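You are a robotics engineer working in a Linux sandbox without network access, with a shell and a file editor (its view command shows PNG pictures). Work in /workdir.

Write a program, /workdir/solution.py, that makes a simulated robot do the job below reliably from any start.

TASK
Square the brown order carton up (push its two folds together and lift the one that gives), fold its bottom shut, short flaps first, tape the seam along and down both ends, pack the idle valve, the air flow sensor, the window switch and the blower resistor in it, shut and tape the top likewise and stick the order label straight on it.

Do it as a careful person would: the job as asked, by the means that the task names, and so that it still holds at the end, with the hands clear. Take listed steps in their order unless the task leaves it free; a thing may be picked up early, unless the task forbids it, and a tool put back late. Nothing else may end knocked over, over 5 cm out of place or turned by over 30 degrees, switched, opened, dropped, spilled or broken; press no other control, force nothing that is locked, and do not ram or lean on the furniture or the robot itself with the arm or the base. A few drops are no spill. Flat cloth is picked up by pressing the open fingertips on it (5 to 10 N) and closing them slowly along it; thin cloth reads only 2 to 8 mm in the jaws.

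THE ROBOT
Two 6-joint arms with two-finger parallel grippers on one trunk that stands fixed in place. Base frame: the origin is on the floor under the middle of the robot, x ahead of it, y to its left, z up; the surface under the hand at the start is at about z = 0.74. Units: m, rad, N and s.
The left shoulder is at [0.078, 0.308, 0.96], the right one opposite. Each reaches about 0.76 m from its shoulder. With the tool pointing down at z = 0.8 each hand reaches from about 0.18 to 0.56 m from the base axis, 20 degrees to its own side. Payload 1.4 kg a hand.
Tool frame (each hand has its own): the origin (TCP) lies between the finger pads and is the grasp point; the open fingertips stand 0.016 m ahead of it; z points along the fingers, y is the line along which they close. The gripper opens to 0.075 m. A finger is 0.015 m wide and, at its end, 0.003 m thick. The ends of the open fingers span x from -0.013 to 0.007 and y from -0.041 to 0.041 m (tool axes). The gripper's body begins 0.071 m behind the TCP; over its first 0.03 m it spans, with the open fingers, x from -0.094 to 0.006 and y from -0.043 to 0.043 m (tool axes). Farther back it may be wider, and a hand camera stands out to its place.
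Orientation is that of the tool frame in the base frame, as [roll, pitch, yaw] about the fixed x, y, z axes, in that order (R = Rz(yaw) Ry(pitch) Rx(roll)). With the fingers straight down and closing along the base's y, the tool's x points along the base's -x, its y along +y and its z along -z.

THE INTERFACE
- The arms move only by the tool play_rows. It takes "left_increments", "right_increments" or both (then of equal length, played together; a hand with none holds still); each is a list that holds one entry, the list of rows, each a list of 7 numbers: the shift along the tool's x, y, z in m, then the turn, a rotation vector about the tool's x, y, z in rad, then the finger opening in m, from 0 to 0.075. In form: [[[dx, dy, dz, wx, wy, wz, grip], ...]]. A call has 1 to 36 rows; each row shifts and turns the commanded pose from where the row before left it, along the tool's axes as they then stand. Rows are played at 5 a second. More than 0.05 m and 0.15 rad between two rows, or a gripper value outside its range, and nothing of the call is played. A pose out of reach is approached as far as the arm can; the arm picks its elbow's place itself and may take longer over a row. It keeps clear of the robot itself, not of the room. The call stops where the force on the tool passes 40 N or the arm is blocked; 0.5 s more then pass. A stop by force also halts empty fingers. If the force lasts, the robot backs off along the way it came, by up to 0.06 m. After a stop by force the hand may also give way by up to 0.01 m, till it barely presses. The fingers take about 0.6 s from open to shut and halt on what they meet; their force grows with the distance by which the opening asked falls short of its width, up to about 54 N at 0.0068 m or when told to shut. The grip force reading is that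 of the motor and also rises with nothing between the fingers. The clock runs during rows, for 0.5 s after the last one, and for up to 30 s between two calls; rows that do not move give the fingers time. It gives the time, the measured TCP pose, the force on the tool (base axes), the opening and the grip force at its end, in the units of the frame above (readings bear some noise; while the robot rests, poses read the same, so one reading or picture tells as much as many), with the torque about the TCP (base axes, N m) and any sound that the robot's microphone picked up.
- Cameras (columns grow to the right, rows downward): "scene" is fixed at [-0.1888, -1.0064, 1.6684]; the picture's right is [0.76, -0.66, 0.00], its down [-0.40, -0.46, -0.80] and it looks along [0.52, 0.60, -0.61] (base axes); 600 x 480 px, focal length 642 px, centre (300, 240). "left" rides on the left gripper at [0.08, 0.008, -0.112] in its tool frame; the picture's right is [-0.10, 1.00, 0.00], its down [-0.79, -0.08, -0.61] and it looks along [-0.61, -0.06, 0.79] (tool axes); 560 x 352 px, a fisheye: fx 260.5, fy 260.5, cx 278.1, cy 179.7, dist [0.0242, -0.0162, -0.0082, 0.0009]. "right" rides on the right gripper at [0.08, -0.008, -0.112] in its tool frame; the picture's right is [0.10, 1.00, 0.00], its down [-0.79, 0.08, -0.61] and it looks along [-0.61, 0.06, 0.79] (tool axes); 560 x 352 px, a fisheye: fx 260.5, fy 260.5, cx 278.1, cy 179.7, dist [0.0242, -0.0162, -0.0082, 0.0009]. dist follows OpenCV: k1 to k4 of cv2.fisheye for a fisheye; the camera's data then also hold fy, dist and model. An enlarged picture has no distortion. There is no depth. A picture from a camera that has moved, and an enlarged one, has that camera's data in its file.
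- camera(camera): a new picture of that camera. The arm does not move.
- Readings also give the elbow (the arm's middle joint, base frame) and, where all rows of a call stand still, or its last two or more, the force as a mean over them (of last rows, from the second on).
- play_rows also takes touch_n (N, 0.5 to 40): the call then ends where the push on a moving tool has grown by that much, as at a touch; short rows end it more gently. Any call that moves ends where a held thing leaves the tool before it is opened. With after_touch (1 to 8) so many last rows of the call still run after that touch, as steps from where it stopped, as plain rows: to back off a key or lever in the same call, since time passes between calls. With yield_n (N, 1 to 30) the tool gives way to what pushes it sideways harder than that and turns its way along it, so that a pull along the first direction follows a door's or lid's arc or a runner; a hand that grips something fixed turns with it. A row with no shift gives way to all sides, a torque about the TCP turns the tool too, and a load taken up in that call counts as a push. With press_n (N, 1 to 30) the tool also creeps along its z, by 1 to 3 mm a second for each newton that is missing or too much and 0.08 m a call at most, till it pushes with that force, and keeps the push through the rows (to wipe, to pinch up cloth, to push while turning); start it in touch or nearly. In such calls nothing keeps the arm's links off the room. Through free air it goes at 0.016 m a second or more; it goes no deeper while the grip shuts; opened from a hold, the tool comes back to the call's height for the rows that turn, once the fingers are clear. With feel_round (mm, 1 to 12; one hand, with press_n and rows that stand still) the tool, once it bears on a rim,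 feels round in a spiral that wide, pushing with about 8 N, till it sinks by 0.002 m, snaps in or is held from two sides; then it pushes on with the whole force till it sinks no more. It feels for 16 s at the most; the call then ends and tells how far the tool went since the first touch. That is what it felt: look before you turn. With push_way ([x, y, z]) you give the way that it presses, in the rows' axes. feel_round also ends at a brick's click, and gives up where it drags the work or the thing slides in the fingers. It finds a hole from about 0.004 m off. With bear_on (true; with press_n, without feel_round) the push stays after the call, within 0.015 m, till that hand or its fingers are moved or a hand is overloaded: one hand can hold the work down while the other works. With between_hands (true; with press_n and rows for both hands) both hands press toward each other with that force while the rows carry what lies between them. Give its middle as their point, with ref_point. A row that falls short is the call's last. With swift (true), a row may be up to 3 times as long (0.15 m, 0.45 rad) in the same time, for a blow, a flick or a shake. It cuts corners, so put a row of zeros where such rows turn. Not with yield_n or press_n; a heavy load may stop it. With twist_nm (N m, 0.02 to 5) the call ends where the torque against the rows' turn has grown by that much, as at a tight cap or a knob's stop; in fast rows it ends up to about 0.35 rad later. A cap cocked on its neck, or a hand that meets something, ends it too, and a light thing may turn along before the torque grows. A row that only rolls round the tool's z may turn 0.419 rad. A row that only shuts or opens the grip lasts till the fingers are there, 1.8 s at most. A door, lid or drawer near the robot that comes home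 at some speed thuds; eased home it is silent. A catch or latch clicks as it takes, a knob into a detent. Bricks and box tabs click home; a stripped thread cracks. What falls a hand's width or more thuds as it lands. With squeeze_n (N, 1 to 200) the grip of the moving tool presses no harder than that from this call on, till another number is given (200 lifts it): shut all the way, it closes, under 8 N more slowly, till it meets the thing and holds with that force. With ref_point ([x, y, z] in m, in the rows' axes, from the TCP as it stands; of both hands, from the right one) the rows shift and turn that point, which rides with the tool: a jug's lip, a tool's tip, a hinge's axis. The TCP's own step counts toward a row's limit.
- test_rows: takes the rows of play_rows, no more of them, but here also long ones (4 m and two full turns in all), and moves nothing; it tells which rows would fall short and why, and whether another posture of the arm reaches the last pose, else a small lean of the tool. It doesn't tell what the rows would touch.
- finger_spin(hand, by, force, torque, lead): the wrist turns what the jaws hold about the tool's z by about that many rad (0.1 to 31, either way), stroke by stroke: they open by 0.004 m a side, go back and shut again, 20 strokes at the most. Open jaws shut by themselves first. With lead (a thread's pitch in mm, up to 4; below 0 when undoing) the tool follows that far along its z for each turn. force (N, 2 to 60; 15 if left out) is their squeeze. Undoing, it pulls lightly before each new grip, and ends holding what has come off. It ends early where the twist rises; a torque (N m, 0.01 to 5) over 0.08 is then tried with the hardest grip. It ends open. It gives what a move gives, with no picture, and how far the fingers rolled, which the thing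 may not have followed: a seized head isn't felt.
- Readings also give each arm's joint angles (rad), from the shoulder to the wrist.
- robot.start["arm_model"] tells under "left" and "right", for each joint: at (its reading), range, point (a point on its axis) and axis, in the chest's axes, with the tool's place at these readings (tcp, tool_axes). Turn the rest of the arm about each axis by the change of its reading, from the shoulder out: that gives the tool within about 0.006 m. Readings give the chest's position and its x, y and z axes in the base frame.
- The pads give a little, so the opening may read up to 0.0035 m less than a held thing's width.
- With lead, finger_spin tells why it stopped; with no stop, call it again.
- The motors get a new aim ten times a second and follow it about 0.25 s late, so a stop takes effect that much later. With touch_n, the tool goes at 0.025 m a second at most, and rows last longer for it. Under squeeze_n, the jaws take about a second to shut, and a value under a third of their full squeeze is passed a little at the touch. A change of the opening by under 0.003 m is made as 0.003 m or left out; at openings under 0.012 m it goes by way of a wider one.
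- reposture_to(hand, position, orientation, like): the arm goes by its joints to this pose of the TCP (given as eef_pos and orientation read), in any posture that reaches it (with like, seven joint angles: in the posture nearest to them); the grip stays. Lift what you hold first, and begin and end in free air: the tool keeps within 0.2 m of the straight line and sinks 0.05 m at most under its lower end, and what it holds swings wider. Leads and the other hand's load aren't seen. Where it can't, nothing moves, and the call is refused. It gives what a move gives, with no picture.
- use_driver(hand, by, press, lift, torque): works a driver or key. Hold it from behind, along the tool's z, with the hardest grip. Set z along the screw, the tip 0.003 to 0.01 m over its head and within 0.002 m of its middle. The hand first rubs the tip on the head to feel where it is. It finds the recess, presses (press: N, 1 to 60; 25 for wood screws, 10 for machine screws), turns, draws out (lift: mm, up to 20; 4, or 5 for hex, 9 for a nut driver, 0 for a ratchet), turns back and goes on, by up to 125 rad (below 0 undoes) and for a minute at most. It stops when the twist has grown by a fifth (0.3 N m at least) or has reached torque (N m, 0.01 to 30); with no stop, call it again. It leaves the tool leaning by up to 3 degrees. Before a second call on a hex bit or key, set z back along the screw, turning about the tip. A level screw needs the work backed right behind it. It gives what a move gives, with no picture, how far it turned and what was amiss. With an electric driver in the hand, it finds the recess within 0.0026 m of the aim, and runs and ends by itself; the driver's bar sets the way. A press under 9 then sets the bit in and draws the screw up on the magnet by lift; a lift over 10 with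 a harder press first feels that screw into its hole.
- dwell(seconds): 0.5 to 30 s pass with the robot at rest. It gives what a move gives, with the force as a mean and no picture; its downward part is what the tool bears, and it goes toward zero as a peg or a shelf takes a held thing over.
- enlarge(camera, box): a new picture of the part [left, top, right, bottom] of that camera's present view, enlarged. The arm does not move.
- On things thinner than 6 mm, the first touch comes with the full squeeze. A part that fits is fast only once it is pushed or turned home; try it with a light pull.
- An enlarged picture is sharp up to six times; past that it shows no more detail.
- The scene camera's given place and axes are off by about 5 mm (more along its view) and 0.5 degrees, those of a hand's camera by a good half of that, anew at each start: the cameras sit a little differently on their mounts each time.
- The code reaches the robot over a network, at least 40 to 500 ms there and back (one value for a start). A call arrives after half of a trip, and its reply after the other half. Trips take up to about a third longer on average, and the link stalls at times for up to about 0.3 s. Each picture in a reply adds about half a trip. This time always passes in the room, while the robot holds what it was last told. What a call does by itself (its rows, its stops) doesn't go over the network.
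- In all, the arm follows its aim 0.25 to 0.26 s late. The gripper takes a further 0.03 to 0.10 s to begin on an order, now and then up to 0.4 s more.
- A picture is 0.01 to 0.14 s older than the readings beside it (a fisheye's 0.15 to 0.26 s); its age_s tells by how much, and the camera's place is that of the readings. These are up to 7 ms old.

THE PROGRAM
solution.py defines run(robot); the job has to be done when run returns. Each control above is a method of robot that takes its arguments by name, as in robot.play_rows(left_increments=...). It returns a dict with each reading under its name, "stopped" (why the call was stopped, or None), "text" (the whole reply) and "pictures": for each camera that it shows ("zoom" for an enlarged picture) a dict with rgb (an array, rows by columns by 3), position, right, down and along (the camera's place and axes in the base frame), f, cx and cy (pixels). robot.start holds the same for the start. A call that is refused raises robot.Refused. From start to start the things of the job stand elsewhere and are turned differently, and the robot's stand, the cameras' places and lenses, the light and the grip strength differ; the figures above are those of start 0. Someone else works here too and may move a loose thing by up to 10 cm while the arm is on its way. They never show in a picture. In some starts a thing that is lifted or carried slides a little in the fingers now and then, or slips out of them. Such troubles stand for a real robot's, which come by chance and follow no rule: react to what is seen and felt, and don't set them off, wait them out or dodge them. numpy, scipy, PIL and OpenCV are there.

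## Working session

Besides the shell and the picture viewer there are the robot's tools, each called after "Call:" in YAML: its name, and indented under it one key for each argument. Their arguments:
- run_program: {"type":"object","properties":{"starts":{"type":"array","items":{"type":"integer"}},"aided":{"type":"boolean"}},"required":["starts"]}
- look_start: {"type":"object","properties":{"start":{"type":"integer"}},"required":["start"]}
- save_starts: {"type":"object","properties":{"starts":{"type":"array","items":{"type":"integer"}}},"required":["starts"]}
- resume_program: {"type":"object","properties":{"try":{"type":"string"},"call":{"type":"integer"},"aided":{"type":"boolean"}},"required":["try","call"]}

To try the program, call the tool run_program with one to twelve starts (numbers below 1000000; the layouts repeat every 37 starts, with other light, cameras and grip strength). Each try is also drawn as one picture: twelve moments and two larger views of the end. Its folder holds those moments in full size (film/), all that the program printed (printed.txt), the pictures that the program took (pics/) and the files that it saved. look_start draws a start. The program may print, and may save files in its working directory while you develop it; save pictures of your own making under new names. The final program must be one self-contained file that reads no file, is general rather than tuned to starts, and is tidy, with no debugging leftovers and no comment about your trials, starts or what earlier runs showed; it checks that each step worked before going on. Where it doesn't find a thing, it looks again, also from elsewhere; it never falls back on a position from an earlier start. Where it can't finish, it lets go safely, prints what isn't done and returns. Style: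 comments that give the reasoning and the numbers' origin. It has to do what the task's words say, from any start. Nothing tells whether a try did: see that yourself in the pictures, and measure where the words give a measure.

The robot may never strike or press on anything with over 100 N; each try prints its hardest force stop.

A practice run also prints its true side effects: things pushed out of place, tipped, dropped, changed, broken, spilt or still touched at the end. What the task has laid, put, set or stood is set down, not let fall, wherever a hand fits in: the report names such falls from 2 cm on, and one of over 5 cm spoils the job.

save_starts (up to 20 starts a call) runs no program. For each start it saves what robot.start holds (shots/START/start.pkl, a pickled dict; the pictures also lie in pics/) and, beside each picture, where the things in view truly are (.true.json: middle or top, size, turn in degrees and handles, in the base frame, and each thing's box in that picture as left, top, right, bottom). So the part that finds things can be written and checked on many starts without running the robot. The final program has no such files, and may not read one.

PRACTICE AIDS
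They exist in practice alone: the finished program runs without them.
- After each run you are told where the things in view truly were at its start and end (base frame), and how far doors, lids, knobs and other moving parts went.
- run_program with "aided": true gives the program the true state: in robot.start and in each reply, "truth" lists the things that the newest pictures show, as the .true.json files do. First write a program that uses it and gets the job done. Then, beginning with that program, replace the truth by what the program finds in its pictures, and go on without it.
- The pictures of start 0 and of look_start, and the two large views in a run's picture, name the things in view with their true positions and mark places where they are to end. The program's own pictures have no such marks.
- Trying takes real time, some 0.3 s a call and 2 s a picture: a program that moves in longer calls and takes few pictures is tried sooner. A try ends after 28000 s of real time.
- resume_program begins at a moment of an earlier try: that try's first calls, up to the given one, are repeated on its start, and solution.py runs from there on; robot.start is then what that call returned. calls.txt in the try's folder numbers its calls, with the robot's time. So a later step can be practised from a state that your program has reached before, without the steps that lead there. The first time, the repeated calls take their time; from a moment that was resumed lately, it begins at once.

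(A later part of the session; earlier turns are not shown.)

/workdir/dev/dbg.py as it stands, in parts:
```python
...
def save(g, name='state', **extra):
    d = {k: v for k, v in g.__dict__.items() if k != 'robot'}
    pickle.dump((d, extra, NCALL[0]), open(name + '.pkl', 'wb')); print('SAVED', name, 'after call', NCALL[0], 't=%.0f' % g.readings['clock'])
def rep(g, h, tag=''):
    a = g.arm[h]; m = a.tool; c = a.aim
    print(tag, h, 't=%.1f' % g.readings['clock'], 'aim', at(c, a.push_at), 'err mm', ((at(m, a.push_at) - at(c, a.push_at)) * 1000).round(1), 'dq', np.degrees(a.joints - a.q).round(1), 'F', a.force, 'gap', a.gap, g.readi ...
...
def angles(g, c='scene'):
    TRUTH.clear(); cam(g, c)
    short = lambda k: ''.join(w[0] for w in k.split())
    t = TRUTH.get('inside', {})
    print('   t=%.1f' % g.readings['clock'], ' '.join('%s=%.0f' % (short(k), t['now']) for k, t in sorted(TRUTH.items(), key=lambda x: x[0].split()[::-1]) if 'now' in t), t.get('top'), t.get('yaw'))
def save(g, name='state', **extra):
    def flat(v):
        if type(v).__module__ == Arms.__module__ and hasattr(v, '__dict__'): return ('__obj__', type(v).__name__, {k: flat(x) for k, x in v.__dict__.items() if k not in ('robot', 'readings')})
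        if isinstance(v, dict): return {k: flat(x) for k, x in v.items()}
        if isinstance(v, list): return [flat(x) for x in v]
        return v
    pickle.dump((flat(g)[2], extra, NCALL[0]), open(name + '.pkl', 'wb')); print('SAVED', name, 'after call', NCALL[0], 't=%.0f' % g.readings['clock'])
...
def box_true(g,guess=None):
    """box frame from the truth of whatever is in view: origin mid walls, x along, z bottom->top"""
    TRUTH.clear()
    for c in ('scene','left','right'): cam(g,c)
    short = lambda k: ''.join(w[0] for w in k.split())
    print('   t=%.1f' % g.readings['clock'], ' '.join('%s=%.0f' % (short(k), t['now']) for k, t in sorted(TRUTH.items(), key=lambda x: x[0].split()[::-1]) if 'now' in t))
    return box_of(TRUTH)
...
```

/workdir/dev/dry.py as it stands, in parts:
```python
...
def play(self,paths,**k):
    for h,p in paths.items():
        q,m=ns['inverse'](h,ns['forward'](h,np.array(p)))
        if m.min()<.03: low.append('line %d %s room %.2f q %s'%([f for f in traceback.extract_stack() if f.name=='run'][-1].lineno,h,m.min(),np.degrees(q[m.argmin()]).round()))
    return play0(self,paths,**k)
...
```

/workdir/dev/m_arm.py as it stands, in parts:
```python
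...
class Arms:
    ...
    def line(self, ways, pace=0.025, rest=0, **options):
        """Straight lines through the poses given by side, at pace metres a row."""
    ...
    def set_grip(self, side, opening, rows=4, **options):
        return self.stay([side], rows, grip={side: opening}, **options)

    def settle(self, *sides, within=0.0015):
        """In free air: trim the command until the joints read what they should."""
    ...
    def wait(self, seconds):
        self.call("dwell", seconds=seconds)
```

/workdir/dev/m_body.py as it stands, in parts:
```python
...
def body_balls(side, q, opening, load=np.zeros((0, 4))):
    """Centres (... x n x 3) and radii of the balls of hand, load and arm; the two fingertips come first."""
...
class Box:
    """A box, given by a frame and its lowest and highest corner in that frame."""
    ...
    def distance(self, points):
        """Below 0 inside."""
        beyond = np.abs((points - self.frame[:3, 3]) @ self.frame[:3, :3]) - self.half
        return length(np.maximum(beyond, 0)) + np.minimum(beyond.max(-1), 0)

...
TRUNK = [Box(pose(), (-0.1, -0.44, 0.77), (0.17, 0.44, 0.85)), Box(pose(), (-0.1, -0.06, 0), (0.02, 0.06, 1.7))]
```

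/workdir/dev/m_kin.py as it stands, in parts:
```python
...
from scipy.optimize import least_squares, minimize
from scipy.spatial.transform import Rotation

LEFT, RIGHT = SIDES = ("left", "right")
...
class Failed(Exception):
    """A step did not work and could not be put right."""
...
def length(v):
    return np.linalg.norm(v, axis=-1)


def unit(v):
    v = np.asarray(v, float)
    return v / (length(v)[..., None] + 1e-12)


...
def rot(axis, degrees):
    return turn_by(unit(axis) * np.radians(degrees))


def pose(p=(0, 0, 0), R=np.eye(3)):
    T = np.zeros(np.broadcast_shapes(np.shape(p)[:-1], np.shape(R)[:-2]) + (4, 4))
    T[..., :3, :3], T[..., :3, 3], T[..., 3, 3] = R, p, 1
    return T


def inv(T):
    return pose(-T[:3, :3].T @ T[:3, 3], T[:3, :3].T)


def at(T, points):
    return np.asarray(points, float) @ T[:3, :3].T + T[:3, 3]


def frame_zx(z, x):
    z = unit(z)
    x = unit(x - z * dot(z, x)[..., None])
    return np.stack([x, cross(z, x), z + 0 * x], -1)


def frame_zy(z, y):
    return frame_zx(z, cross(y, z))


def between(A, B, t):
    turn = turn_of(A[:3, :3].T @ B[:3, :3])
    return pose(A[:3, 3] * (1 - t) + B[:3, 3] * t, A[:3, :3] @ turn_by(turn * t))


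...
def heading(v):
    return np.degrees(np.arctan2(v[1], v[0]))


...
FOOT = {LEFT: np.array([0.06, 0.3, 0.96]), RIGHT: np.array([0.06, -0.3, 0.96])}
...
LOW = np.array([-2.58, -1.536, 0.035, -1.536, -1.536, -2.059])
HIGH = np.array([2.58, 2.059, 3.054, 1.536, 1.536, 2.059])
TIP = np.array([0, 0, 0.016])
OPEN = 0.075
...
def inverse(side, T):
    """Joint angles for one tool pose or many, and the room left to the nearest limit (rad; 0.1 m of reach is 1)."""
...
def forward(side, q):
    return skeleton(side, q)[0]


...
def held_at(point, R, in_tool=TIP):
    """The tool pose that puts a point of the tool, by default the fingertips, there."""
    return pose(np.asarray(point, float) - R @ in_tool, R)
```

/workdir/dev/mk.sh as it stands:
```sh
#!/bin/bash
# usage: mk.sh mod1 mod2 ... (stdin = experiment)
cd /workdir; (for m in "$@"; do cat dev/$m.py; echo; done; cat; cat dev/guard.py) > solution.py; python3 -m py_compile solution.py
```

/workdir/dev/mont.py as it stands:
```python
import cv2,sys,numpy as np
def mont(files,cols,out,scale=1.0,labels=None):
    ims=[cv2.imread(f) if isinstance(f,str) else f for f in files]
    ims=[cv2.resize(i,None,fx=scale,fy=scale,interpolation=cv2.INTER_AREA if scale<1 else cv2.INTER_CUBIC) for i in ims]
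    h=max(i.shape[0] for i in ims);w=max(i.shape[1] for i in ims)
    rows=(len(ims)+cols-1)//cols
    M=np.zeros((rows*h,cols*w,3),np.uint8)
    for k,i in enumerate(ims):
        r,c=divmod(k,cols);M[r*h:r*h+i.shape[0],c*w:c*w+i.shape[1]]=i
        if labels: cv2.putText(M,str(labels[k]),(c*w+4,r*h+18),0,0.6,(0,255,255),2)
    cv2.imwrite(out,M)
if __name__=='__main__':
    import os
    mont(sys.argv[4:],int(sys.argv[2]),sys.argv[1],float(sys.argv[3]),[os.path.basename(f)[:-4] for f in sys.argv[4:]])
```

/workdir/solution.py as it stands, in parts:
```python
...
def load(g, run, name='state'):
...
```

```bash
cd /workdir; sed -n '/^def run/,$p' solution.py; ls runs/028_start12 runs/028_start12/film; cat runs/028_start12/printed.txt | tail -40; python3 - <<'E'
import json
for t in json.load(open('shots/12/pics/000_scene.true.json')): print(t)
E
```

```text
def run(robot):
    g=Arms(robot); e=load(g,'023_start12'); R=g.arm['right']; L=g.arm['left']
    B=e['B']; c=B[:3,3]; u=rot(Z,-89)@X
    def T(a,dz=0):
        w=rot(Z,-a)@u; v=cross(Z,w)
        return held_at(c+[0,-.0004*a,0]+.122*w+(.112+dz)*Z,frame_zx(-Z+.6*v-.15*w*(dz>0)*(a>0),-v))
    g.line({'right':[pose([-.03,0,.05])@R.aim,T(0,.04),T(0)],'left':pose([-.06,.12,.03])@L.aim},grip={'right':.05,'left':.075})
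    g.set_grip('right',0,6,squeeze_n=20); rep(g,'right')
    g.line({'right':[T(a) for a in (15,30,45,60,72)]},pace=.012)
    g.set_grip('right',.04);g.line({'right':T(72,.04)});B=box_true(g,pose(c+[0,-.03,0],rot(Z,-72)@B[:3,:3])); save(g,'turned',B=B)
    for s in (1,-1):
        u=unit(B[:3,0]*[1,1,0]);v=cross(Z,u); c=B[:3,3]+(.0465+.004)*Z
        if s==1:
            def R_of(a):
                l=np.interp(a,[0,60,90,135],[8,5,10,20]); return frame_zx(-Z-u*np.tan(np.radians(l)),u),45+l
            off=np.array([-.008,0,.016])
        else:
            def R_of(a):
                l=np.interp(a,[0,45,90,135],[35,38,55,72]); return frame_zx(-u-Z*np.tan(np.radians(l)),u),l
            off=np.array([.007,0,.016])
        P=lambda A:[held_at(p,Q,off) for p,Q in fold_path(c+s*.12*u,-s*u,R_of,A)]
        g.line({'right':[pose(.015*Z)@P([-1])[0]]+P([-1])},grip={'right':0});g.settle('right')
        for A in ([0,8,15],[30,45],[60,75,90],[105,120,135]): g.line({'right':P(A)},pace=.008);rep(g,'right');B=box_true(g)
        if s==-1: g.wait(15)
        g.line({'right':[pose(.03*Z)@P([90])[0],pose(.1*Z)@P([90])[0]]},pace=.015);B=box_true(g)
    save(g,B=B)
import os as _os, sys as _sys, threading as _th
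def _kill():
    print('WATCHDOG'); _sys.stdout.flush(); _os._exit(3)
_t = _th.Timer(float(globals().get('LIMIT', 900)), _kill); _t.daemon = True; _t.start()
runs/028_start12:
calls.txt
film
film.png
pics
printed.txt
solution.py
turned.pkl

runs/028_start12/film:
00_139s.png
01_148s.png
02_156s.png
03_165s.png
04_166s.png
05_168s.png
06_170s.png
07_173s.png
08_176s.png
09_187s.png
10_190s.png
11_191s.png
 right t=147.6 aim [ 0.4079 -0.239   0.9894] err mm [-0.4  3.   0.3] dq [ 0.3 -0.2  0.2 -0.2  0.3  0.6] F [ 3.9 -0.1  2.2] gap 0.0031 19.6
   t=156.7 bbf=0 fbf=1 lbf=-0 rbf=-1 btf=-1 ftf=1 rtf=-0 bw=100 lw=80 rw=80
      box [ 0.4102 -0.119   0.8773] x [-0.9  -0.45  0.  ] yaw -153.5 z [ 0.   -0.01 -1.  ] n 10 res 10.5
SAVED turned after call 137 t=157
 right t=165.5 aim [ 0.2988 -0.1744  0.9837] err mm [0.8 0.6 2.5] dq [ 0.1 -0.4 -0.2 -0.1 -0.  -0.2] F [-5.3 -1.6 -1.5] gap 0.0 31.5
   t=165.5 bbf=0 fbf=1 lbf=-0 rbf=4 btf=-1 ftf=1 rtf=-0 bw=100 lw=80 rw=80
      box [ 0.4206 -0.1132  0.8773] x [-0.89 -0.45  0.  ] yaw -153.5 z [ 0.   -0.01 -1.  ] n 10 res 10.5
 right t=167.6 aim [ 0.3311 -0.1584  0.9694] err mm [-0.4 -1.2  9.9] dq [-0.  -1.6 -0.5  0.6 -0.2  0.1] F [-5.3 -1.7  3.7] gap 0.0 30.9
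   t=167.6 bbf=-0 fbf=1 lbf=-0 rbf=24 btf=-1 ftf=1 rtf=-0 bw=96 lw=84 rw=84
      box [ 0.4256 -0.1106  0.8773] x [-0.89 -0.46  0.  ] yaw -152.4 z [ 0. -0. -1.] n 10 res 7.3
 right t=170.1 aim [ 0.3503 -0.1488  0.9284] err mm [3.4 0.3 6.6] dq [-0.  -0.8 -0.5 -0.1 -0.4  0.2] F [3.7 1.7 4.2] gap 0.0 31.2
   t=170.1 bbf=-1 fbf=1 lbf=-0 rbf=20 btf=-1 ftf=1 rtf=-0 bw=96 lw=84 rw=84
      box [ 0.4816 -0.0849  0.8773] x [-0.88 -0.47  0.  ] yaw -151.7 z [ 0. -0. -1.] n 10 res 7.0
 right t=172.7 aim [ 0.3359 -0.156   0.8833] err mm [4.4 1.1 3.9] dq [-0.  -0.6 -0.1 -0.7 -0.2  0. ] F [2.3 1.  0. ] gap 0.0 31.0
   t=172.7 bbf=-1 fbf=1 lbf=-0 rbf=13 btf=-1 ftf=1 rtf=-0 bw=96 lw=84 rw=84
      box [ 0.4919 -0.0804  0.8773] x [-0.87 -0.48  0.  ] yaw -151.0 z [ 0. -0. -1.] n 10 res 6.7
   t=175.8 bbf=-1 fbf=1 lbf=-0 rbf=13 btf=-1 ftf=1 rtf=-0 bw=96 lw=84 rw=84
      box [ 0.5004 -0.0764  0.8773] x [-0.87 -0.49  0.  ] yaw -150.6 z [ 0. -0. -1.] n 10 res 7.1
 right t=184.8 aim [ 0.6095 -0.0149  0.9952] err mm [4.2 3.2 9.9] dq [ 0.1 -0.5  0.2 -1.9  0.  -0.1] F [8.4 5.  2.7] gap 0.0 31.2
   t=184.8 bbf=-1 fbf=1 lbf=3 rbf=13 btf=-1 ftf=1 ltf=1 bw=96 lw=84 rw=84
      box [ 0.4923 -0.0802  0.8774] x [-0.87 -0.49 -0.  ] yaw -150.6 z [-0.  0. -1.] n 10 res 6.2
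 right t=186.9 aim [ 0.5759 -0.0339  0.9779] err mm [10.2  6.4 26.3] dq [ 0.1 -1.1 -0.8 -3.  -0.1  0. ] F [5.9 4.4 4.3] gap 0.0 30.7
   t=186.9 bbf=-1 fbf=1 lbf=5 rbf=13 btf=-0 ftf=1 ltf=1 bw=96 lw=84 rw=84
      box [ 0.4673 -0.0935  0.8774] x [-0.87 -0.49 -0.  ] yaw -150.6 z [-0.  0. -1.] n 10 res 6.4
 right t=190.2 aim [ 0.5568 -0.0446  0.9338] err mm [31.5 18.4 65. ] dq [ 0.1 -3.2 -2.3 -7.5  0.3  0.1] F [-5.6 -3.1  5.6] gap 0.0 31.4
   t=190.2 bbf=-1 fbf=1 lbf=0 rbf=13 btf=-0 ftf=1 ltf=1 bw=96 lw=84 rw=84
      box [ 0.4648 -0.0949  0.8774] x [-0.87 -0.5  -0.  ] yaw -150.3 z [-0.  0. -1.] n 10 res 6.8
Traceback (most recent call last):
  File "solution.py", line 497, in run
    for A in ([0,8,15],[30,45],[60,75,90],[105,120,135]): g.line({'right':P(A)},pace=.008);rep(g,'right');B=box_true(g)
                                                          ~~~~~~^^^^^^^^^^^^^^^^^^^^^^^^^^
  File "solution.py", line 287, in line
    raise Failed("the %s arm cannot reach" % side)
<run_path>.Failed: the right arm cannot reach
time_s
things
```

View /workdir/start0/pics/000_scene.png

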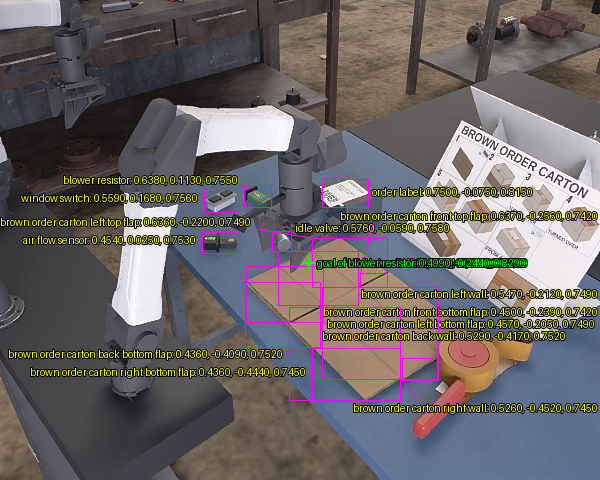

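```bash
cd /workdir; python3 - <<'E'
import json
for t in json.load(open('shots/12/pics/000_scene.true.json'))['things']: print(t)
E
ls runs/028_start12/pics | tail -30
```

```text
{'name': 'idle valve', 'centre': [0.483, 0.214, 0.759], 'size': [0.07, 0.049, 0.036], 'yaw': 80.0, 'tilt': 0, 'foot_top_z': [0.741, 0.777], 'box': [295, 189, 318, 221]}
{'name': 'brown order carton inside', 'top': [0.418, 0.004, 0.829], 'size': [0.228, 0.158], 'yaw': -80.0}
{'name': 'air flow sensor', 'centre': [0.234, 0.353, 0.754], 'size': [0.078, 0.05, 0.026], 'yaw': 81.0, 'tilt': 0, 'foot_top_z': [0.741, 0.767], 'box': [191, 170, 211, 181]}
{'name': 'window switch', 'centre': [0.346, 0.389, 0.756], 'size': [0.078, 0.04, 0.031], 'yaw': 45.0, 'tilt': 0, 'foot_top_z': [0.741, 0.772], 'box': [231, 151, 266, 175]}
{'name': 'blower resistor', 'centre': [0.275, 0.27, 0.756], 'size': [0.07, 0.044, 0.03], 'yaw': 174.0, 'tilt': 0, 'foot_top_z': [0.741, 0.771], 'box': [200, 181, 231, 203]}
{'name': 'order label', 'centre': [0.566, 0.279, 0.816], 'size': [0.076, 0.114, 0.0], 'yaw': -80.0, 'tilt': 0, 'foot_top_z': [0.815, 0.817], 'box': [315, 155, 373, 178]}
{'name': 'brown order carton front bottom flap', 'centre': [0.37, -0.005, 0.743], 'handles': [[0.328, 0.027, 0.743]], 'moves': 'turns', 'axis': [-0.18, 0.98, 0.0], 'pivot': [0.412, 0.003, 0.743], 'now': 0.0, 'shut_open': [90.0, 0.0], 'box': [219, 243, 272, 300]}
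{'name': 'brown order carton left bottom flap', 'centre': [0.367, 0.03, 0.749], 'handles': [[0.338, -0.003, 0.75]], 'moves': 'turns', 'axis': [0.18, -0.98, 0.03], 'pivot': [0.41, 0.038, 0.749], 'now': 0.0, 'shut_open': [90.0, 0.0], 'box': [221, 237, 274, 298]}
{'name': 'brown order carton back bottom flap', 'centre': [0.4, -0.172, 0.752], 'handles': [[0.372, -0.217, 0.752]], 'moves': 'turns', 'axis': [0.18, -0.98, 0.0], 'pivot': [0.442, -0.164, 0.752], 'now': 0.0, 'shut_open': [90.0, 0.0], 'box': [225, 294, 294, 417]}
{'name': 'brown order carton left wall', 'centre': [0.456, 0.046, 0.749], 'moves': 'turns', 'axis': [-0.98, -0.18, 0.0], 'pivot': [0.471, -0.037, 0.751], 'now': 2.0, 'shut_open': [90.0, 0.0], 'box': [263, 230, 325, 292]}
{'name': 'brown order carton right bottom flap', 'centre': [0.41, -0.206, 0.746], 'handles': [[0.371, -0.185, 0.745]], 'moves': 'turns', 'axis': [-0.18, 0.98, -0.03], 'pivot': [0.452, -0.198, 0.746], 'now': -0.0, 'shut_open': [90.0, 0.0], 'box': [238, 408, 294, 418]}
{'name': 'brown order carton back wall', 'centre': [0.492, -0.155, 0.752], 'moves': 'turns', 'axis': [-0.98, -0.18, 0.0], 'pivot': [0.513, -0.274, 0.75], 'now': 178.0, 'shut_open': [90.0, 0.0], 'box': [272, 285, 362, 410]}
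{'name': 'brown order carton right wall', 'centre': [0.498, -0.19, 0.746], 'moves': 'turns', 'axis': [-0.98, -0.18, 0.0], 'pivot': [0.483, -0.106, 0.744], 'now': 2.0, 'shut_open': [90.0, 0.0], 'box': [296, 400, 359, 411]}
{'name': 'brown order carton left top flap', 'centre': [0.544, 0.062, 0.749], 'handles': [[0.578, 0.068, 0.749]], 'moves': 'turns', 'axis': [-0.18, 0.98, -0.03], 'pivot': [0.502, 0.055, 0.749], 'now': 0.0, 'shut_open': [90.0, 0.0], 'box': [308, 227, 370, 285]}
{'name': 'brown order carton front top flap', 'centre': [0.554, 0.028, 0.743], 'handles': [[0.589, 0.034, 0.743]], 'moves': 'turns', 'axis': [0.18, -0.98, 0.0], 'pivot': [0.512, 0.021, 0.743], 'now': 0.0, 'shut_open': [90.0, 0.0], 'box': [327, 228, 371, 287]}
{'name': 'label feeder', 'centre': [0.592, 0.284, 0.778], 'size': [0.12, 0.118, 0.075], 'yaw': -80.0, 'tilt': 0, 'foot_top_z': [0.741, 0.816], 'box': [324, 150, 388, 210]}
182_scene.json
182_scene.png
183_left.json
183_left.png
184_right.json
184_right.png
186_scene.json
186_scene.png
187_left.json
187_left.png
188_right.json
188_right.png
194_scene.json
194_scene.png
195_left.json
195_left.png
196_right.json
196_right.png
198_scene.json
198_scene.png
199_left.json
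199_left.png
200_right.json
200_right.png
202_scene.json
202_scene.png
203_left.json
203_left.png
204_right.json
204_right.png
```

View /workdir/runs/028_start12/film.png

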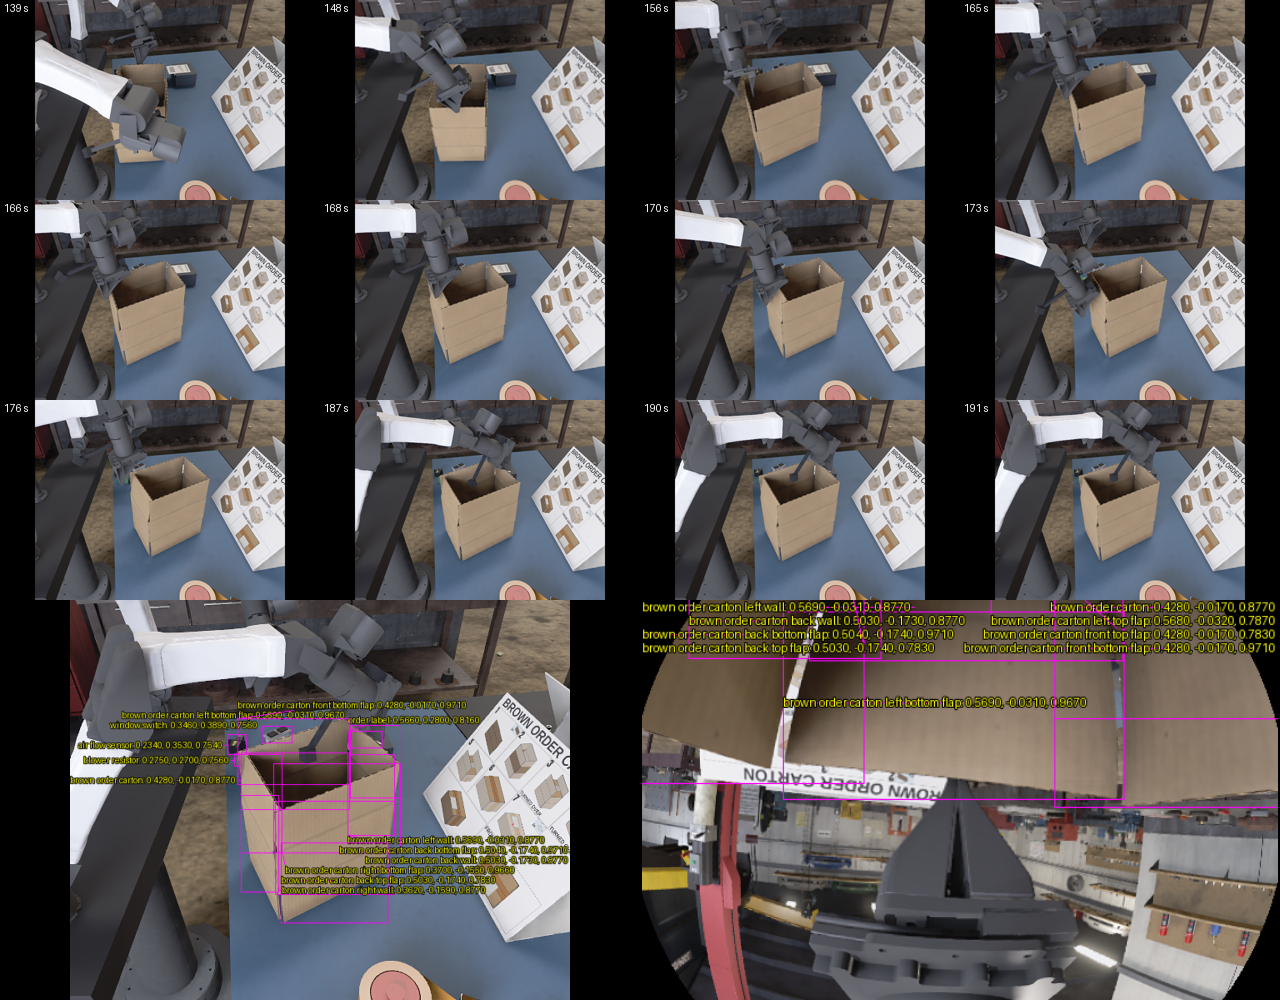

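```bash
cd /workdir; cat > dev/m_plan.py <<'E'

# ------------------------------------------------------------------ choosing poses and ways

def grid(*values):
    return np.stack(np.meshgrid(*values, indexing="ij"), -1).reshape(-1, len(values)).astype(float)


def attitudes(side, point, leans=range(-30, 81, 10), swings=range(-45, 46, 15), rolls=range(-105, 106, 15)):
    """Tool orientations near a point: leaning away from the shoulder, swung to the side and rolled (degrees)."""
    lean, swing, roll = grid(leans, swings, rolls).T
    q = np.stack([heading(point - FOOT[side]) + 0 * lean, 0 * lean, 0 * lean, 180 - lean, swing, roll], -1)
    return forward(side, np.radians(q))[:, :3, :3]


def other(side):
    return LEFT if side == RIGHT else RIGHT


class Planner(Arms):
    """Arms that know what stands round them."""

    def __init__(self, robot):
        super().__init__(robot)
        self.table = 0.74
        self.solids = {"trunk": TRUNK}

    def boxes(self, *without):
        return [box for name, boxes in self.solids.items() if name not in without for box in boxes]

    def gaps(self, side, q, boxes, opening=None, alone=False):
        """The centre of each ball of the arm and how clear it is of the table, the boxes and the other arm."""
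        arm, mate = self.arm[side], self.arm[other(side)]
        centres, radii = body_balls(side, q, arm.grip if opening is None else opening, arm.load)
        free = centres[..., 2] - self.table
        for box in boxes:
            free = np.minimum(free, box.distance(centres))
        if not alone:
            balls, sizes = body_balls(mate.side, mate.q, mate.grip, mate.load)
            free = np.minimum(free, (cdist(centres.reshape(-1, 3), balls) - sizes).min(-1).reshape(free.shape))
        return centres, free - radii

    def strain(self, side, poses, boxes, touching=2, **how):
        """Joint angles, and a cost that passes 1 as a joint nears its limit or a ball, but the first few, a box."""
        q, room = inverse(side, poses)
        cost = (np.maximum(0.2 - room, 0) / 0.12) ** 2 + 100 * (room < 0)
        near = room > -0.1
        free = self.gaps(side, q[near], boxes, **how)[1][:, touching:]
        cost[near] += ((np.maximum(0.025 - free, 0) / 0.018) ** 3).max(-1)
        return q, cost

    def choose(self, side, steps, boxes=None, liking=None, **how):
        """One pose from each step's options, so that the whole way is easy, clear and smooth. Gives its worst cost too."""
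        total = before = None
        trail = []
        for k, options in enumerate(steps):
            q, cost = self.strain(side, options, boxes[k] if boxes else self.boxes(), **how)
            cost = cost + (liking[k] if liking else 0)
            keep = np.argsort(cost)[:400]
            q, cost = q[keep], cost[keep]
            onward = np.zeros((len(q), 1)) if k == 0 else total + 3 * cdist(q, before, "sqeuclidean")
            trail.append((options[keep], cost, onward.argmin(1)))
            total, before = cost + onward.min(1), q
        way, worst, index = [], 0, total.argmin()
        for options, cost, came_from in trail[::-1]:
            way, worst, index = [options[index]] + way, max(worst, cost[index]), came_from[index]
        return way, worst

    def route(self, side, goal, opening):
        """A clear joint path: the shortest way through a cloud of postures, checked link by link."""
        arm, boxes = self.arm[side], self.boxes()
        ends = np.array([arm.q, goal])
        opening = max(opening, arm.grip)
        end_centres, end_free = self.gaps(side, ends, boxes, opening)

        def link(a, b, step):
            return np.linspace(a, b, 2 + int(np.abs((b - a) * SWEEP).max() / step))

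        def clear(a, b, margin):
            # The ends may lie close to something, so the margin opens like a funnel from them.
            centres, free = self.gaps(side, link(a, b, 0.008), boxes, opening)
            funnel = (end_free[:, None] + 0.2 * length(centres - end_centres[:, None])).min(0)
            return (free > np.minimum(margin, funnel - 0.004)).all()

        random = np.random.default_rng(0)
        tools = forward(side, ends)[random.integers(2, size=150)]
        away = random.uniform((-0.1, -0.1, 0), (0.06, 0.1, 0.25), (150, 3)) - 0.05 * tools[:, :3, 2]
        backed, room = inverse(side, pose(away * random.uniform(0.2, 1, (150, 1))) @ tools)
        loose = ends[0] + random.uniform(size=(150, 1)) * (goal - ends[0]) + random.normal(0, 0.35, (150, 6))
        cloud = np.vstack([backed[room > 0.03], np.clip(loose, LOW + 0.1, HIGH - 0.1)])
        for margin in (0.03, 0.015, 0.005):
            nodes = np.array([*ends, *(q for q in cloud if clear(q, q, margin))]) if not clear(*ends, margin) else ends
            lengths = cdist(nodes * SWEEP, nodes * SWEEP) + 0.02
            for _ in range(300):
                before = dijkstra(lengths, indices=0, return_predecessors=True)[1]
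                if before[1] < 0:
                    break
                chain = [1]
                while chain[0]:
                    chain.insert(0, before[chain[0]])
                links = list(zip(chain, chain[1:]))
                blocked = [pair for pair in links if not clear(*nodes[list(pair)], margin)]
                if not blocked:
                    return [q for pair in links for q in [*link(*nodes[list(pair)], 0.03)[1:], nodes[pair[1]]]]
                for pair in blocked:
                    lengths[pair] = 0
        raise Failed("the %s arm finds no clear way" % side)

    def go(self, side, T, opening=None):
        """Through free air to a pose."""
        opening = self.arm[side].grip if opening is None else opening
        goal, room = inverse(side, T)
        if room < -0.05:
            raise Failed("the %s arm cannot reach" % side)
        for _ in range(3):
            path = self.route(side, np.clip(goal, LOW, HIGH), opening)
            if not self.play({side: path}, push={side: np.zeros(3)}, grip={side: opening}):
                return
        raise Failed("the %s arm is blocked on its way" % side)
E
python3 - <<'E'
import re
p='/workdir/dev/m_kin.py'; s=open(p).read()
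s=s.replace("from scipy.spatial.transform import Rotation","from scipy.sparse.csgraph import dijkstra\nfrom scipy.spatial.distance import cdist\nfrom scipy.spatial.transform import Rotation")
s=s.replace("TIP = np.array([0, 0, 0.016])","SWEEP = np.array([0.45, 0.45, 0.4, 0.26, 0.22, 0.2])      # about how far the hand moves for a radian of each joint\nTIP = np.array([0, 0, 0.016])")
open(p,'w').write(s)
E
cat > dev/m_carton.py <<'E'

# ------------------------------------------------------------------ the carton
# Sizes between the creases, as measured on the carton.

LONG, SHORT, WALL, FLAP, CARD = 0.24, 0.17, 0.101, 0.085, 0.004
NEAR, FAR = ENDS = ("near", "far")
INWARD = {NEAR: 0, RIGHT: 90, FAR: 180, LEFT: 270}


class Carton:
    """The standing carton. Its frame lies amid the upper creases, x along the seam, z up."""

    def __init__(self, frame, height):
        self.frame, self.height = frame, height
        self.folded = dict.fromkeys(INWARD, 0.0)

    def crease(self, edge):
        """A frame on a flap's crease, x inward. The short flaps are creased one thickness lower."""
        offset = (-LONG / 2, 0, -CARD) if edge in ENDS else (-SHORT / 2, 0, 0)
        return self.frame @ pose(R=rot(Z, INWARD[edge])) @ pose(offset)

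    def flap(self, edge, angle=None):
        """That frame turned with the flap, which runs along its z."""
        return self.crease(edge) @ pose(R=rot(Y, self.folded[edge] if angle is None else angle))

    def boxes(self, **angles):
        boxes = []
        for edge in INWARD:
            half = np.array([CARD, SHORT if edge in ENDS else LONG, 0]) / 2
            boxes.append(Box(self.crease(edge), -half - self.height * Z, half))
            boxes.append(Box(self.flap(edge, angles.get(edge)), -half, half + FLAP * Z))
        return boxes
E
cat > dev/x_fold.py <<'E'
def carton_from(B,e,height):
    x=unit(B[:3,0]*[1,1,0]); x=x*np.sign(x@e)
    return Carton(pose(B[:3,3]+WALL/2*Z,frame_zx(Z,x)),height)
def show(side,way,w,tag=''):
    print(tag,'worst %.2f'%w,[tuple(int(v) for v in np.degrees([np.pi-q[1:4].sum(),q[4],q[5]]).round()) for q in inverse(side,np.array(way))[0]],file=sys.stderr if DRY else sys.stdout)
import sys
DRY='dry' in sys.argv[0]
def pinches(spots,depth=.03):
    s,g,f=grid(spots,range(-60,61,10),(1,-1)).T; g=np.radians(g)
    R=frame_zy(np.sin(g)[:,None]*Y-np.cos(g)[:,None]*Z,f[:,None]*X)
    return held_at(s[:,None]*Y+(FLAP-depth)*Z,R),s
def slope(R,inw):
    E=np.array([[0,.36,-1],[0,-.36,-1],[-1,.36,-1],[-1,-.36,-1]])@np.swapaxes(R,-1,-2)
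    return np.degrees(np.arctan2(E[...,2],E@inw)).min(-1)
E
dev/mk.sh m_kin m_arm m_body m_plan m_carton dbg x_gun x_fold <<'E'
def run(robot):
    g=Planner(robot); e=load(g,'023_start12'); R=g.arm['right']; L=g.arm['left']; g.table=.741
    B=e['B']; C=carton_from(B,Y,.186); g.solids['carton']=C.boxes()
    ev=rot(Z,22)@X
    W=Carton(pose([.41,-.15,C.frame[2,3]],rot(Z,22)),.186)
    g.go(LEFT,forward(LEFT,np.radians([-20,0,90,60,0,0])),.075)
    P,s=pinches([0]); up=pose(.045*Z)
    cost=sum(g.strain(RIGHT,T@P,[],alone=True)[1] for T in (up@C.flap(LEFT),up@W.flap(LEFT))); G=P[cost.argmin()]; show(RIGHT,[C.flap(LEFT)@G,W.flap(LEFT)@G],cost.min())
    g.go(RIGHT,up@C.flap(LEFT)@G,.05); g.line({RIGHT:C.flap(LEFT)@G}); g.set_grip(RIGHT,0,6,squeeze_n=25); R.weight=1.1
    g.line({RIGHT:[pose(.025*Z)@between(C.frame,W.frame,t)@inv(C.frame)@C.flap(LEFT)@G for t in (0,.25,.5)]},pace=.015); box_true(g)
    g.line({RIGHT:[pose(.025*Z)@between(C.frame,W.frame,t)@inv(C.frame)@C.flap(LEFT)@G for t in (.75,1)]+[W.flap(LEFT)@G]},pace=.015); R.weight=0
    g.set_grip(RIGHT,.04); g.line({RIGHT:up@R.aim})
    B=box_true(g,W.frame@pose(-WALL/2*Z)); C=carton_from(B,ev,.186); g.solids['carton']=C.boxes()
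    g.go(RIGHT,forward(RIGHT,np.radians([-10,-10,90,80,0,0])),0)
    save(g,'placed',B=B)
    P,s=pinches([-.02,0,.02])
    cost=sum(g.strain(LEFT,T@P,g.boxes(),opening=.05)[1] for T in (up@C.flap(FAR),C.flap(FAR)))+10*abs(s); G=P[cost.argmin()]; show(LEFT,[C.flap(FAR)@G],cost.min())
    g.go(LEFT,up@C.flap(FAR)@G,.05); g.line({LEFT:C.flap(FAR)@G}); g.settle(LEFT); g.set_grip(LEFT,0,6,squeeze_n=40); rep(g,LEFT)
    A=[-20,0,20,45,70,90,110,135,150]
    Rs=attitudes(RIGHT,C.crease(NEAR)[:3,3])
    way,w=g.choose(RIGHT,[held_at(at(C.flap(NEAR,a),(-.006,0,.06)),Rs) for a in A],[TRUNK+C.boxes(near=max(a,0)+15) for a in A],touching=4); show(RIGHT,way,w)
    g.go(RIGHT,way[0],0)
    for a,T in zip(A[1:8],way[1:]):
        g.line({RIGHT:T},pace=.008,push={RIGHT:2.5*C.flap(NEAR,min(a,90))[:3,0]*(a>0)})
        if a in (20,45,90,135): rep(g,RIGHT,a); rep(g,LEFT); box_true(g)
    save(g,'near135',B=B,way=way,C=C)
    for t in (0,20):
        if t: g.line({RIGHT:way[5:8]},pace=.01,push={RIGHT:-2.5*Z}); g.wait(t); angles(g)
        g.line({RIGHT:way[6:3:-1]+[pose(.03*Z)@way[4]]},pace=.015,push={RIGHT:0*Z}); angles(g); g.wait(10); angles(g)
    save(g,B=B,way=way,C=C)
E
time python3 dev/dry.py
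```

```text
dry ok
 worst 0.00 [(14, 27, -62), (29, -8, 14)]
 worst 0.49 [(56, -28, 18)]
 worst 0.13 [(20, 0, 0), (20, 0, 0), (20, 0, 0), (20, 0, 0), (20, 0, 0), (20, 0, 0), (20, 0, 0), (10, 0, 0), (10, 0, 0)]

real	0m1.242s
user	0m1.251s
sys	0m0.084s
```

Call:
resume_program:
  try: "023_start12"
  call: 129
  aided: true

```text
start 12: the program crashed; ended at 190 s after 41 calls; force stops 0; side effects: wj carton left bottom is still touched; wj carton right bottom is still touched; picture: runs/029_start12/film.png
truly, at the start (base frame, m): idle valve middle [0.483, 0.214, 0.759], turned 80.0 degrees; brown order carton inside top [0.418, 0.004, 0.829], turned -80.0 degrees; air flow sensor middle [0.234, 0.353, 0.754], turned 81.0 degrees; window switch middle [0.346, 0.389, 0.756], turned 45.0 degrees; blower resistor middle [0.275, 0.27, 0.756], turned 174.0 degrees; order label middle [0.566, 0.279, 0.816], turned -80.0 degrees; brown order carton front bottom flap middle [0.37, -0.005, 0.743], turned to 0.0 degrees (shut 90.0, open 0.0); brown order carton left bottom flap middle [0.367, 0.03, 0.749], turned to 0.0 degrees (shut 90.0, open 0.0); brown order carton back bottom flap middle [0.4, -0.172, 0.752], turned to 0.0 degrees (shut 90.0, open 0.0); brown order carton left wall middle [0.456, 0.046, 0.749], turned to 2.0 degrees (shut 90.0, open 0.0); brown order carton right bottom flap middle [0.41, -0.206, 0.746], turned to -0.0 degrees (shut 90.0, open 0.0); brown order carton back wall middle [0.492, -0.155, 0.752], turned to 178.0 degrees (shut 90.0, open 0.0); brown order carton right wall middle [0.498, -0.19, 0.746], turned to 2.0 degrees (shut 90.0, open 0.0); brown order carton left top flap middle [0.544, 0.062, 0.749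], turned to 0.0 degrees (shut 90.0, open 0.0); brown order carton front top flap middle [0.554, 0.028, 0.743], turned to 0.0 degrees (shut 90.0, open 0.0); label feeder middle [0.592, 0.284, 0.778], turned -80.0 degrees
truly, at the end (base frame, m): brown order carton middle [0.398, -0.081, 0.877], turned -147.0 degrees; idle valve middle [0.483, 0.223, 0.759], turned 93.0 degrees; brown order carton inside top [0.445, -0.154, 0.922], turned -147.0 degrees; air flow sensor middle [0.234, 0.353, 0.754], turned 81.0 degrees; window switch middle [0.346, 0.389, 0.756], turned 45.0 degrees; blower resistor middle [0.275, 0.27, 0.756], turned 174.0 degrees; order label middle [0.566, 0.28, 0.816], turned -80.0 degrees; brown order carton left bottom flap middle [0.533, -0.096, 0.967], turned to 2.5 degrees (shut 90.0, open 0.0); brown order carton right bottom flap middle [0.353, -0.217, 0.959], turned to 35.9 degrees (shut 90.0, open 0.0); brown order carton right wall middle [0.33, -0.227, 0.877], turned to 80.0 degrees (shut 90.0, open 0.0); brown order carton left wall middle [0.535, -0.095, 0.877], turned to 80.0 degrees (shut 90.0, open 0.0); brown order carton front bottom flap middle [0.398, -0.081, 0.971], turned to -0.6 degrees (shut 90.0, open 0.0); brown order carton back bottom flap middle [0.468, -0.243, 0.971], turned to -4.7 degrees (shut 90.0, open 0.0); brown order carton right top flap middle [0.33, -0.227, 0.787], turned to -0.0 degrees (shut 90.0, open 0.0); brown order carton back wall middle [0.467, -0.241, 0.877], turned to 100.0 degrees (shut 90.0, open 0.0); brown order carton front top flap middle [0.398, -0.081, 0.783], turned to -0.0 degrees (shut 90.0, open 0.0)
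truly, parts that move: brown order carton front bottom flap turns from 90 (shut) to 0 (open) degrees: 0 at the start, -3.5 to 1 on the way, -0.6 at the end; brown order carton left bottom flap turns from 90 (shut) to 0 (open) degrees: 0 at the start, -0.7 to 2.5 on the way, 2.5 at the end; brown order carton back bottom flap turns from 90 (shut) to 0 (open) degrees: 0 at the start, -4.7 to 0.1 on the way, -4.7 at the end; brown order carton left wall turns from 90 (shut) to 0 (open) degrees: 2 at the start, 2 to 94.1 on the way, 80 at the end; brown order carton right bottom flap turns from 90 (shut) to 0 (open) degrees: -0 at the start, -0 to 35.9 on the way, 35.9 at the end; brown order carton back wall turns from 90 (shut) to 0 (open) degrees: 178 at the start, 85.9 to 178 on the way, 100 at the end; brown order carton right wall turns from 90 (shut) to 0 (open) degrees: 2 at the start, 2 to 94.1 on the way, 80 at the end; brown order carton left top flap turns from 90 (shut) to 0 (open) degrees: 0 at the start, 0 to 1.2 on the way, 1.2 at the end
0.9822] err mm [-2.   3.   0.1] dq [ 0.4 -0.1  0.1  0.1  0.4  0.7] F [-5.  -3.7 -1.3] gap 0.0 0.0
 left t=181.9 aim [ 0.5191 -0.122   0.9788] err mm [ 3.8 -2.3  6.8] dq [ 0.  -0.1 -0.3 -1.2  0.1 -0.4] F [1.5 0.5 5.1] gap 0.0027 36.1
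   t=181.9 bbf=0 fbf=-1 lbf=1 rbf=14 btf=1 ltf=1 rtf=-0 bw=91 lw=89 rw=89
      box [ 0.4109 -0.1518  0.8785] x [-0.92 -0.39  0.01] yaw -156.8 z [-0.01 -0.01 -1.  ] n 10 res 2.3
45 right t=183.6 aim [ 0.3247 -0.1796  0.9705] err mm [-11.7  -1.2  -2.8] dq [ 0.3 -0.3  0.6  1.9  0.4  0.7] F [-7.9 -4.5 -0.4] gap 0.0 0.0
 left t=183.6 aim [ 0.5191 -0.122   0.9788] err mm [8.1 0.5 6.8] dq [ 0.3  0.  -0.4 -1.4  0.6 -0. ] F [1.5 1.9 4.3] gap 0.0027 35.5
   t=183.6 bbf=-0 fbf=-1 lbf=1 rbf=22 ftf=-0 ltf=1 rtf=-0 bw=97 lw=83 rw=83
      box [ 0.422  -0.1587  0.8774] x [-0.89 -0.47 -0.  ] yaw -152.3 z [ 0.  0. -1.] n 10 res 7.5
90 right t=186.6 aim [ 0.3449 -0.1714  0.9298] err mm [-35.9 -11.1   0.3] dq [ 0.4 -1.  -0.   8.5  0.2  0.7] F [-5.6 -1.8  9.8] gap 0.0 0.1
 left t=186.6 aim [ 0.5191 -0.122   0.9788] err mm [13.4  4.2  6.8] dq [ 0.6 -0.1 -0.  -2.   1.6  0.5] F [2.5 0.9 3.7] gap 0.0027 36.5
   t=186.6 bbf=-4 fbf=-1 lbf=2 rbf=31 ftf=-0 ltf=1 rtf=-0 bw=100 lw=80 rw=80
      box [ 0.4325 -0.161   0.8774] x [-0.86 -0.51 -0.01] yaw -149.6 z [ 0.  0. -1.] n 10 res 11.1
135 right t=189.8 aim [ 0.3325 -0.1764  0.8856] err mm [-24.9  -6.5  38.3] dq [ 0.2 -5.2 -3.2 10.6  0.6  0.6] F [-10.2  -5.6  27.2] gap 0.0 0.1
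 left t=189.8 aim [ 0.5191 -0.122   0.9788] err mm [13.6  4.2  6.7] dq [ 0.6 -0.1 -0.1 -2.   1.6  0.5] F [ 1.4 -0.5  4.3] gap 0.0027 36.7
   t=189.8 bbf=-5 fbf=-1 lbf=2 rbf=36 ftf=-0 rtf=-0 bw=100 lw=80 rw=80
      box [ 0.4327 -0.1617  0.8773] x [-0.87 -0.5  -0.01] yaw -150.0 z [ 0.01 -0.   -1.  ] n 9 res 10.8
Traceback (most recent call last):
  File "solution.py", line 659, in run
    save(g,'near135',B=B,way=way,C=C)
    ~~~~^^^^^^^^^^^^^^^^^^^^^^^^^^^^^
  File "solution.py", line 579, in save
    pickle.dump((flat(g)[2], extra, NCALL[0]), open(name + '.pkl', 'wb')); print('SAVED', name, 'after call', NCALL[0], 't=%.0f' % g.readings['clock'])
    ~~~~~~~~~~~^^^^^^^^^^^^^^^^^^^^^^^^^^^^^^^^^^^^^^^^^^^^^^^^^^^^^^^^^^
_pickle.PicklingError: Can't pickle <class '<run_path>.Carton'>: import of module '<run_path>' failed
```

```bash
cd /workdir; head -12 runs/029_start12/printed.txt; cat dev/last.sh; ls runs/029_start12/pics | grep png | tail -18 | tr '\n' ' '; dev/last.sh 'pics/*.png' 3 1 12
```

```text
 worst 0.00 [(14, 27, -62), (29, -8, 14)]
   t=155.1 bbf=0 fbf=-4 lbf=-0 rbf=0 ftf=1 rtf=-0 bw=89 lw=91 rw=91
      box [ 0.3993 -0.1349  0.8988] x [-0.54 -0.84 -0.01] yaw -122.9 z [-0.05  0.04 -1.  ] n 9 res 2.6
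   t=161.1 bbf=0 fbf=-1 lbf=-0 rbf=0 ftf=1 ltf=1 bw=92 lw=88 rw=88
      box [ 0.4004 -0.1488  0.8773] x [-0.93 -0.38 -0.  ] yaw -157.8 z [ 0.    0.01 -1.  ] n 9 res 2.9
SAVED placed after call 144 t=165
 worst 0.49 [(56, -27, 17)]
 left t=176.1 aim [ 0.5191 -0.122   0.9788] err mm [ 3.4 -2.5  6.9] dq [ 0.  -0.1 -0.3 -1.1  0.1 -0.5] F [ 0.7 -0.4  5.3] gap 0.0027 35.9
 worst 0.04 [(20, 1, 12), (20, 1, 12), (20, 1, 12), (20, 1, 12), (20, 1, 12), (20, 1, 12), (20, 1, 12), (10, 0, 13), (0, 0, 13)]
20 right t=181.9 aim [ 0.3031 -0.1884  0.9822] err mm [-2.   3.   0.1] dq [ 0.4 -0.1  0.1  0.1  0.4  0.7] F [-5.  -3.7 -1.3] gap 0.0 0.0
 left t=181.9 aim [ 0.5191 -0.122   0.9788] err mm [ 3.8 -2.3  6.8] dq [ 0.  -0.1 -0.3 -1.2  0.1 -0.4] F [1.5 0.5 5.1] gap 0.0027 36.1
   t=181.9 bbf=0 fbf=-1 lbf=1 rbf=14 btf=1 ltf=1 rtf=-0 bw=91 lw=89 rw=89
#!/bin/bash
# last.sh [pattern] [cols] [scale] [tailN] : montage of the newest run's pictures
cd /workdir; d=${D:-$(ls -d runs/* | sort -V | tail -1)}; python3 dev/mont.py ${O:-tmp/a.png} ${2:-3} ${3:-1} $(ls $d/pics/*.png | sort -V | grep -v /000_ | grep -E "${1:-.}" | tail -${4:-12}); echo $d
162_scene.png 163_left.png 164_right.png 168_scene.png 169_left.png 170_right.png 183_scene.png 184_left.png 185_right.png 187_scene.png 188_left.png 189_right.png 192_scene.png 193_left.png 194_right.png 197_scene.png 198_left.png 199_right.png runs/029_start12Traceback (most recent call last):
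  File "/workdir/dev/mont.py", line 14, in <module>
    mont(sys.argv[4:],int(sys.argv[2]),sys.argv[1],float(sys.argv[3]),[os.path.basename(f)[:-4] for f in sys.argv[4:]])
    ~~~~^^^^^^^^^^^^^^^^^^^^^^^^^^^^^^^^^^^^^^^^^^^^^^^^^^^^^^^^^^^^^^^^^^^^^^^^^^^^^^^^^^^^^^^^^^^^^^^^^^^^^^^^^^^^^^^
  File "/workdir/dev/mont.py", line 5, in mont
    h=max(i.shape[0] for i in ims);w=max(i.shape[1] for i in ims)
ValueError: max() iterable argument is empty
```

View /workdir/tmp/a.png

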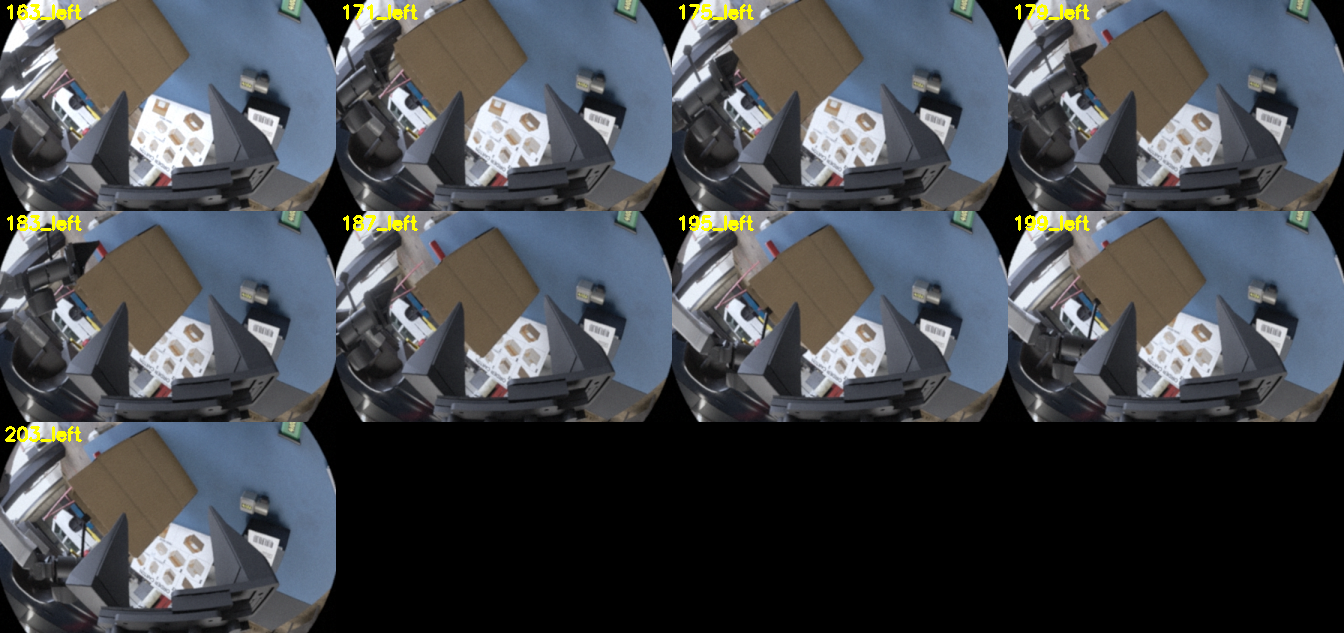

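```bash
cd /workdir; dev/last.sh . 3 .85 12
```

```text
runs/029_start12
```

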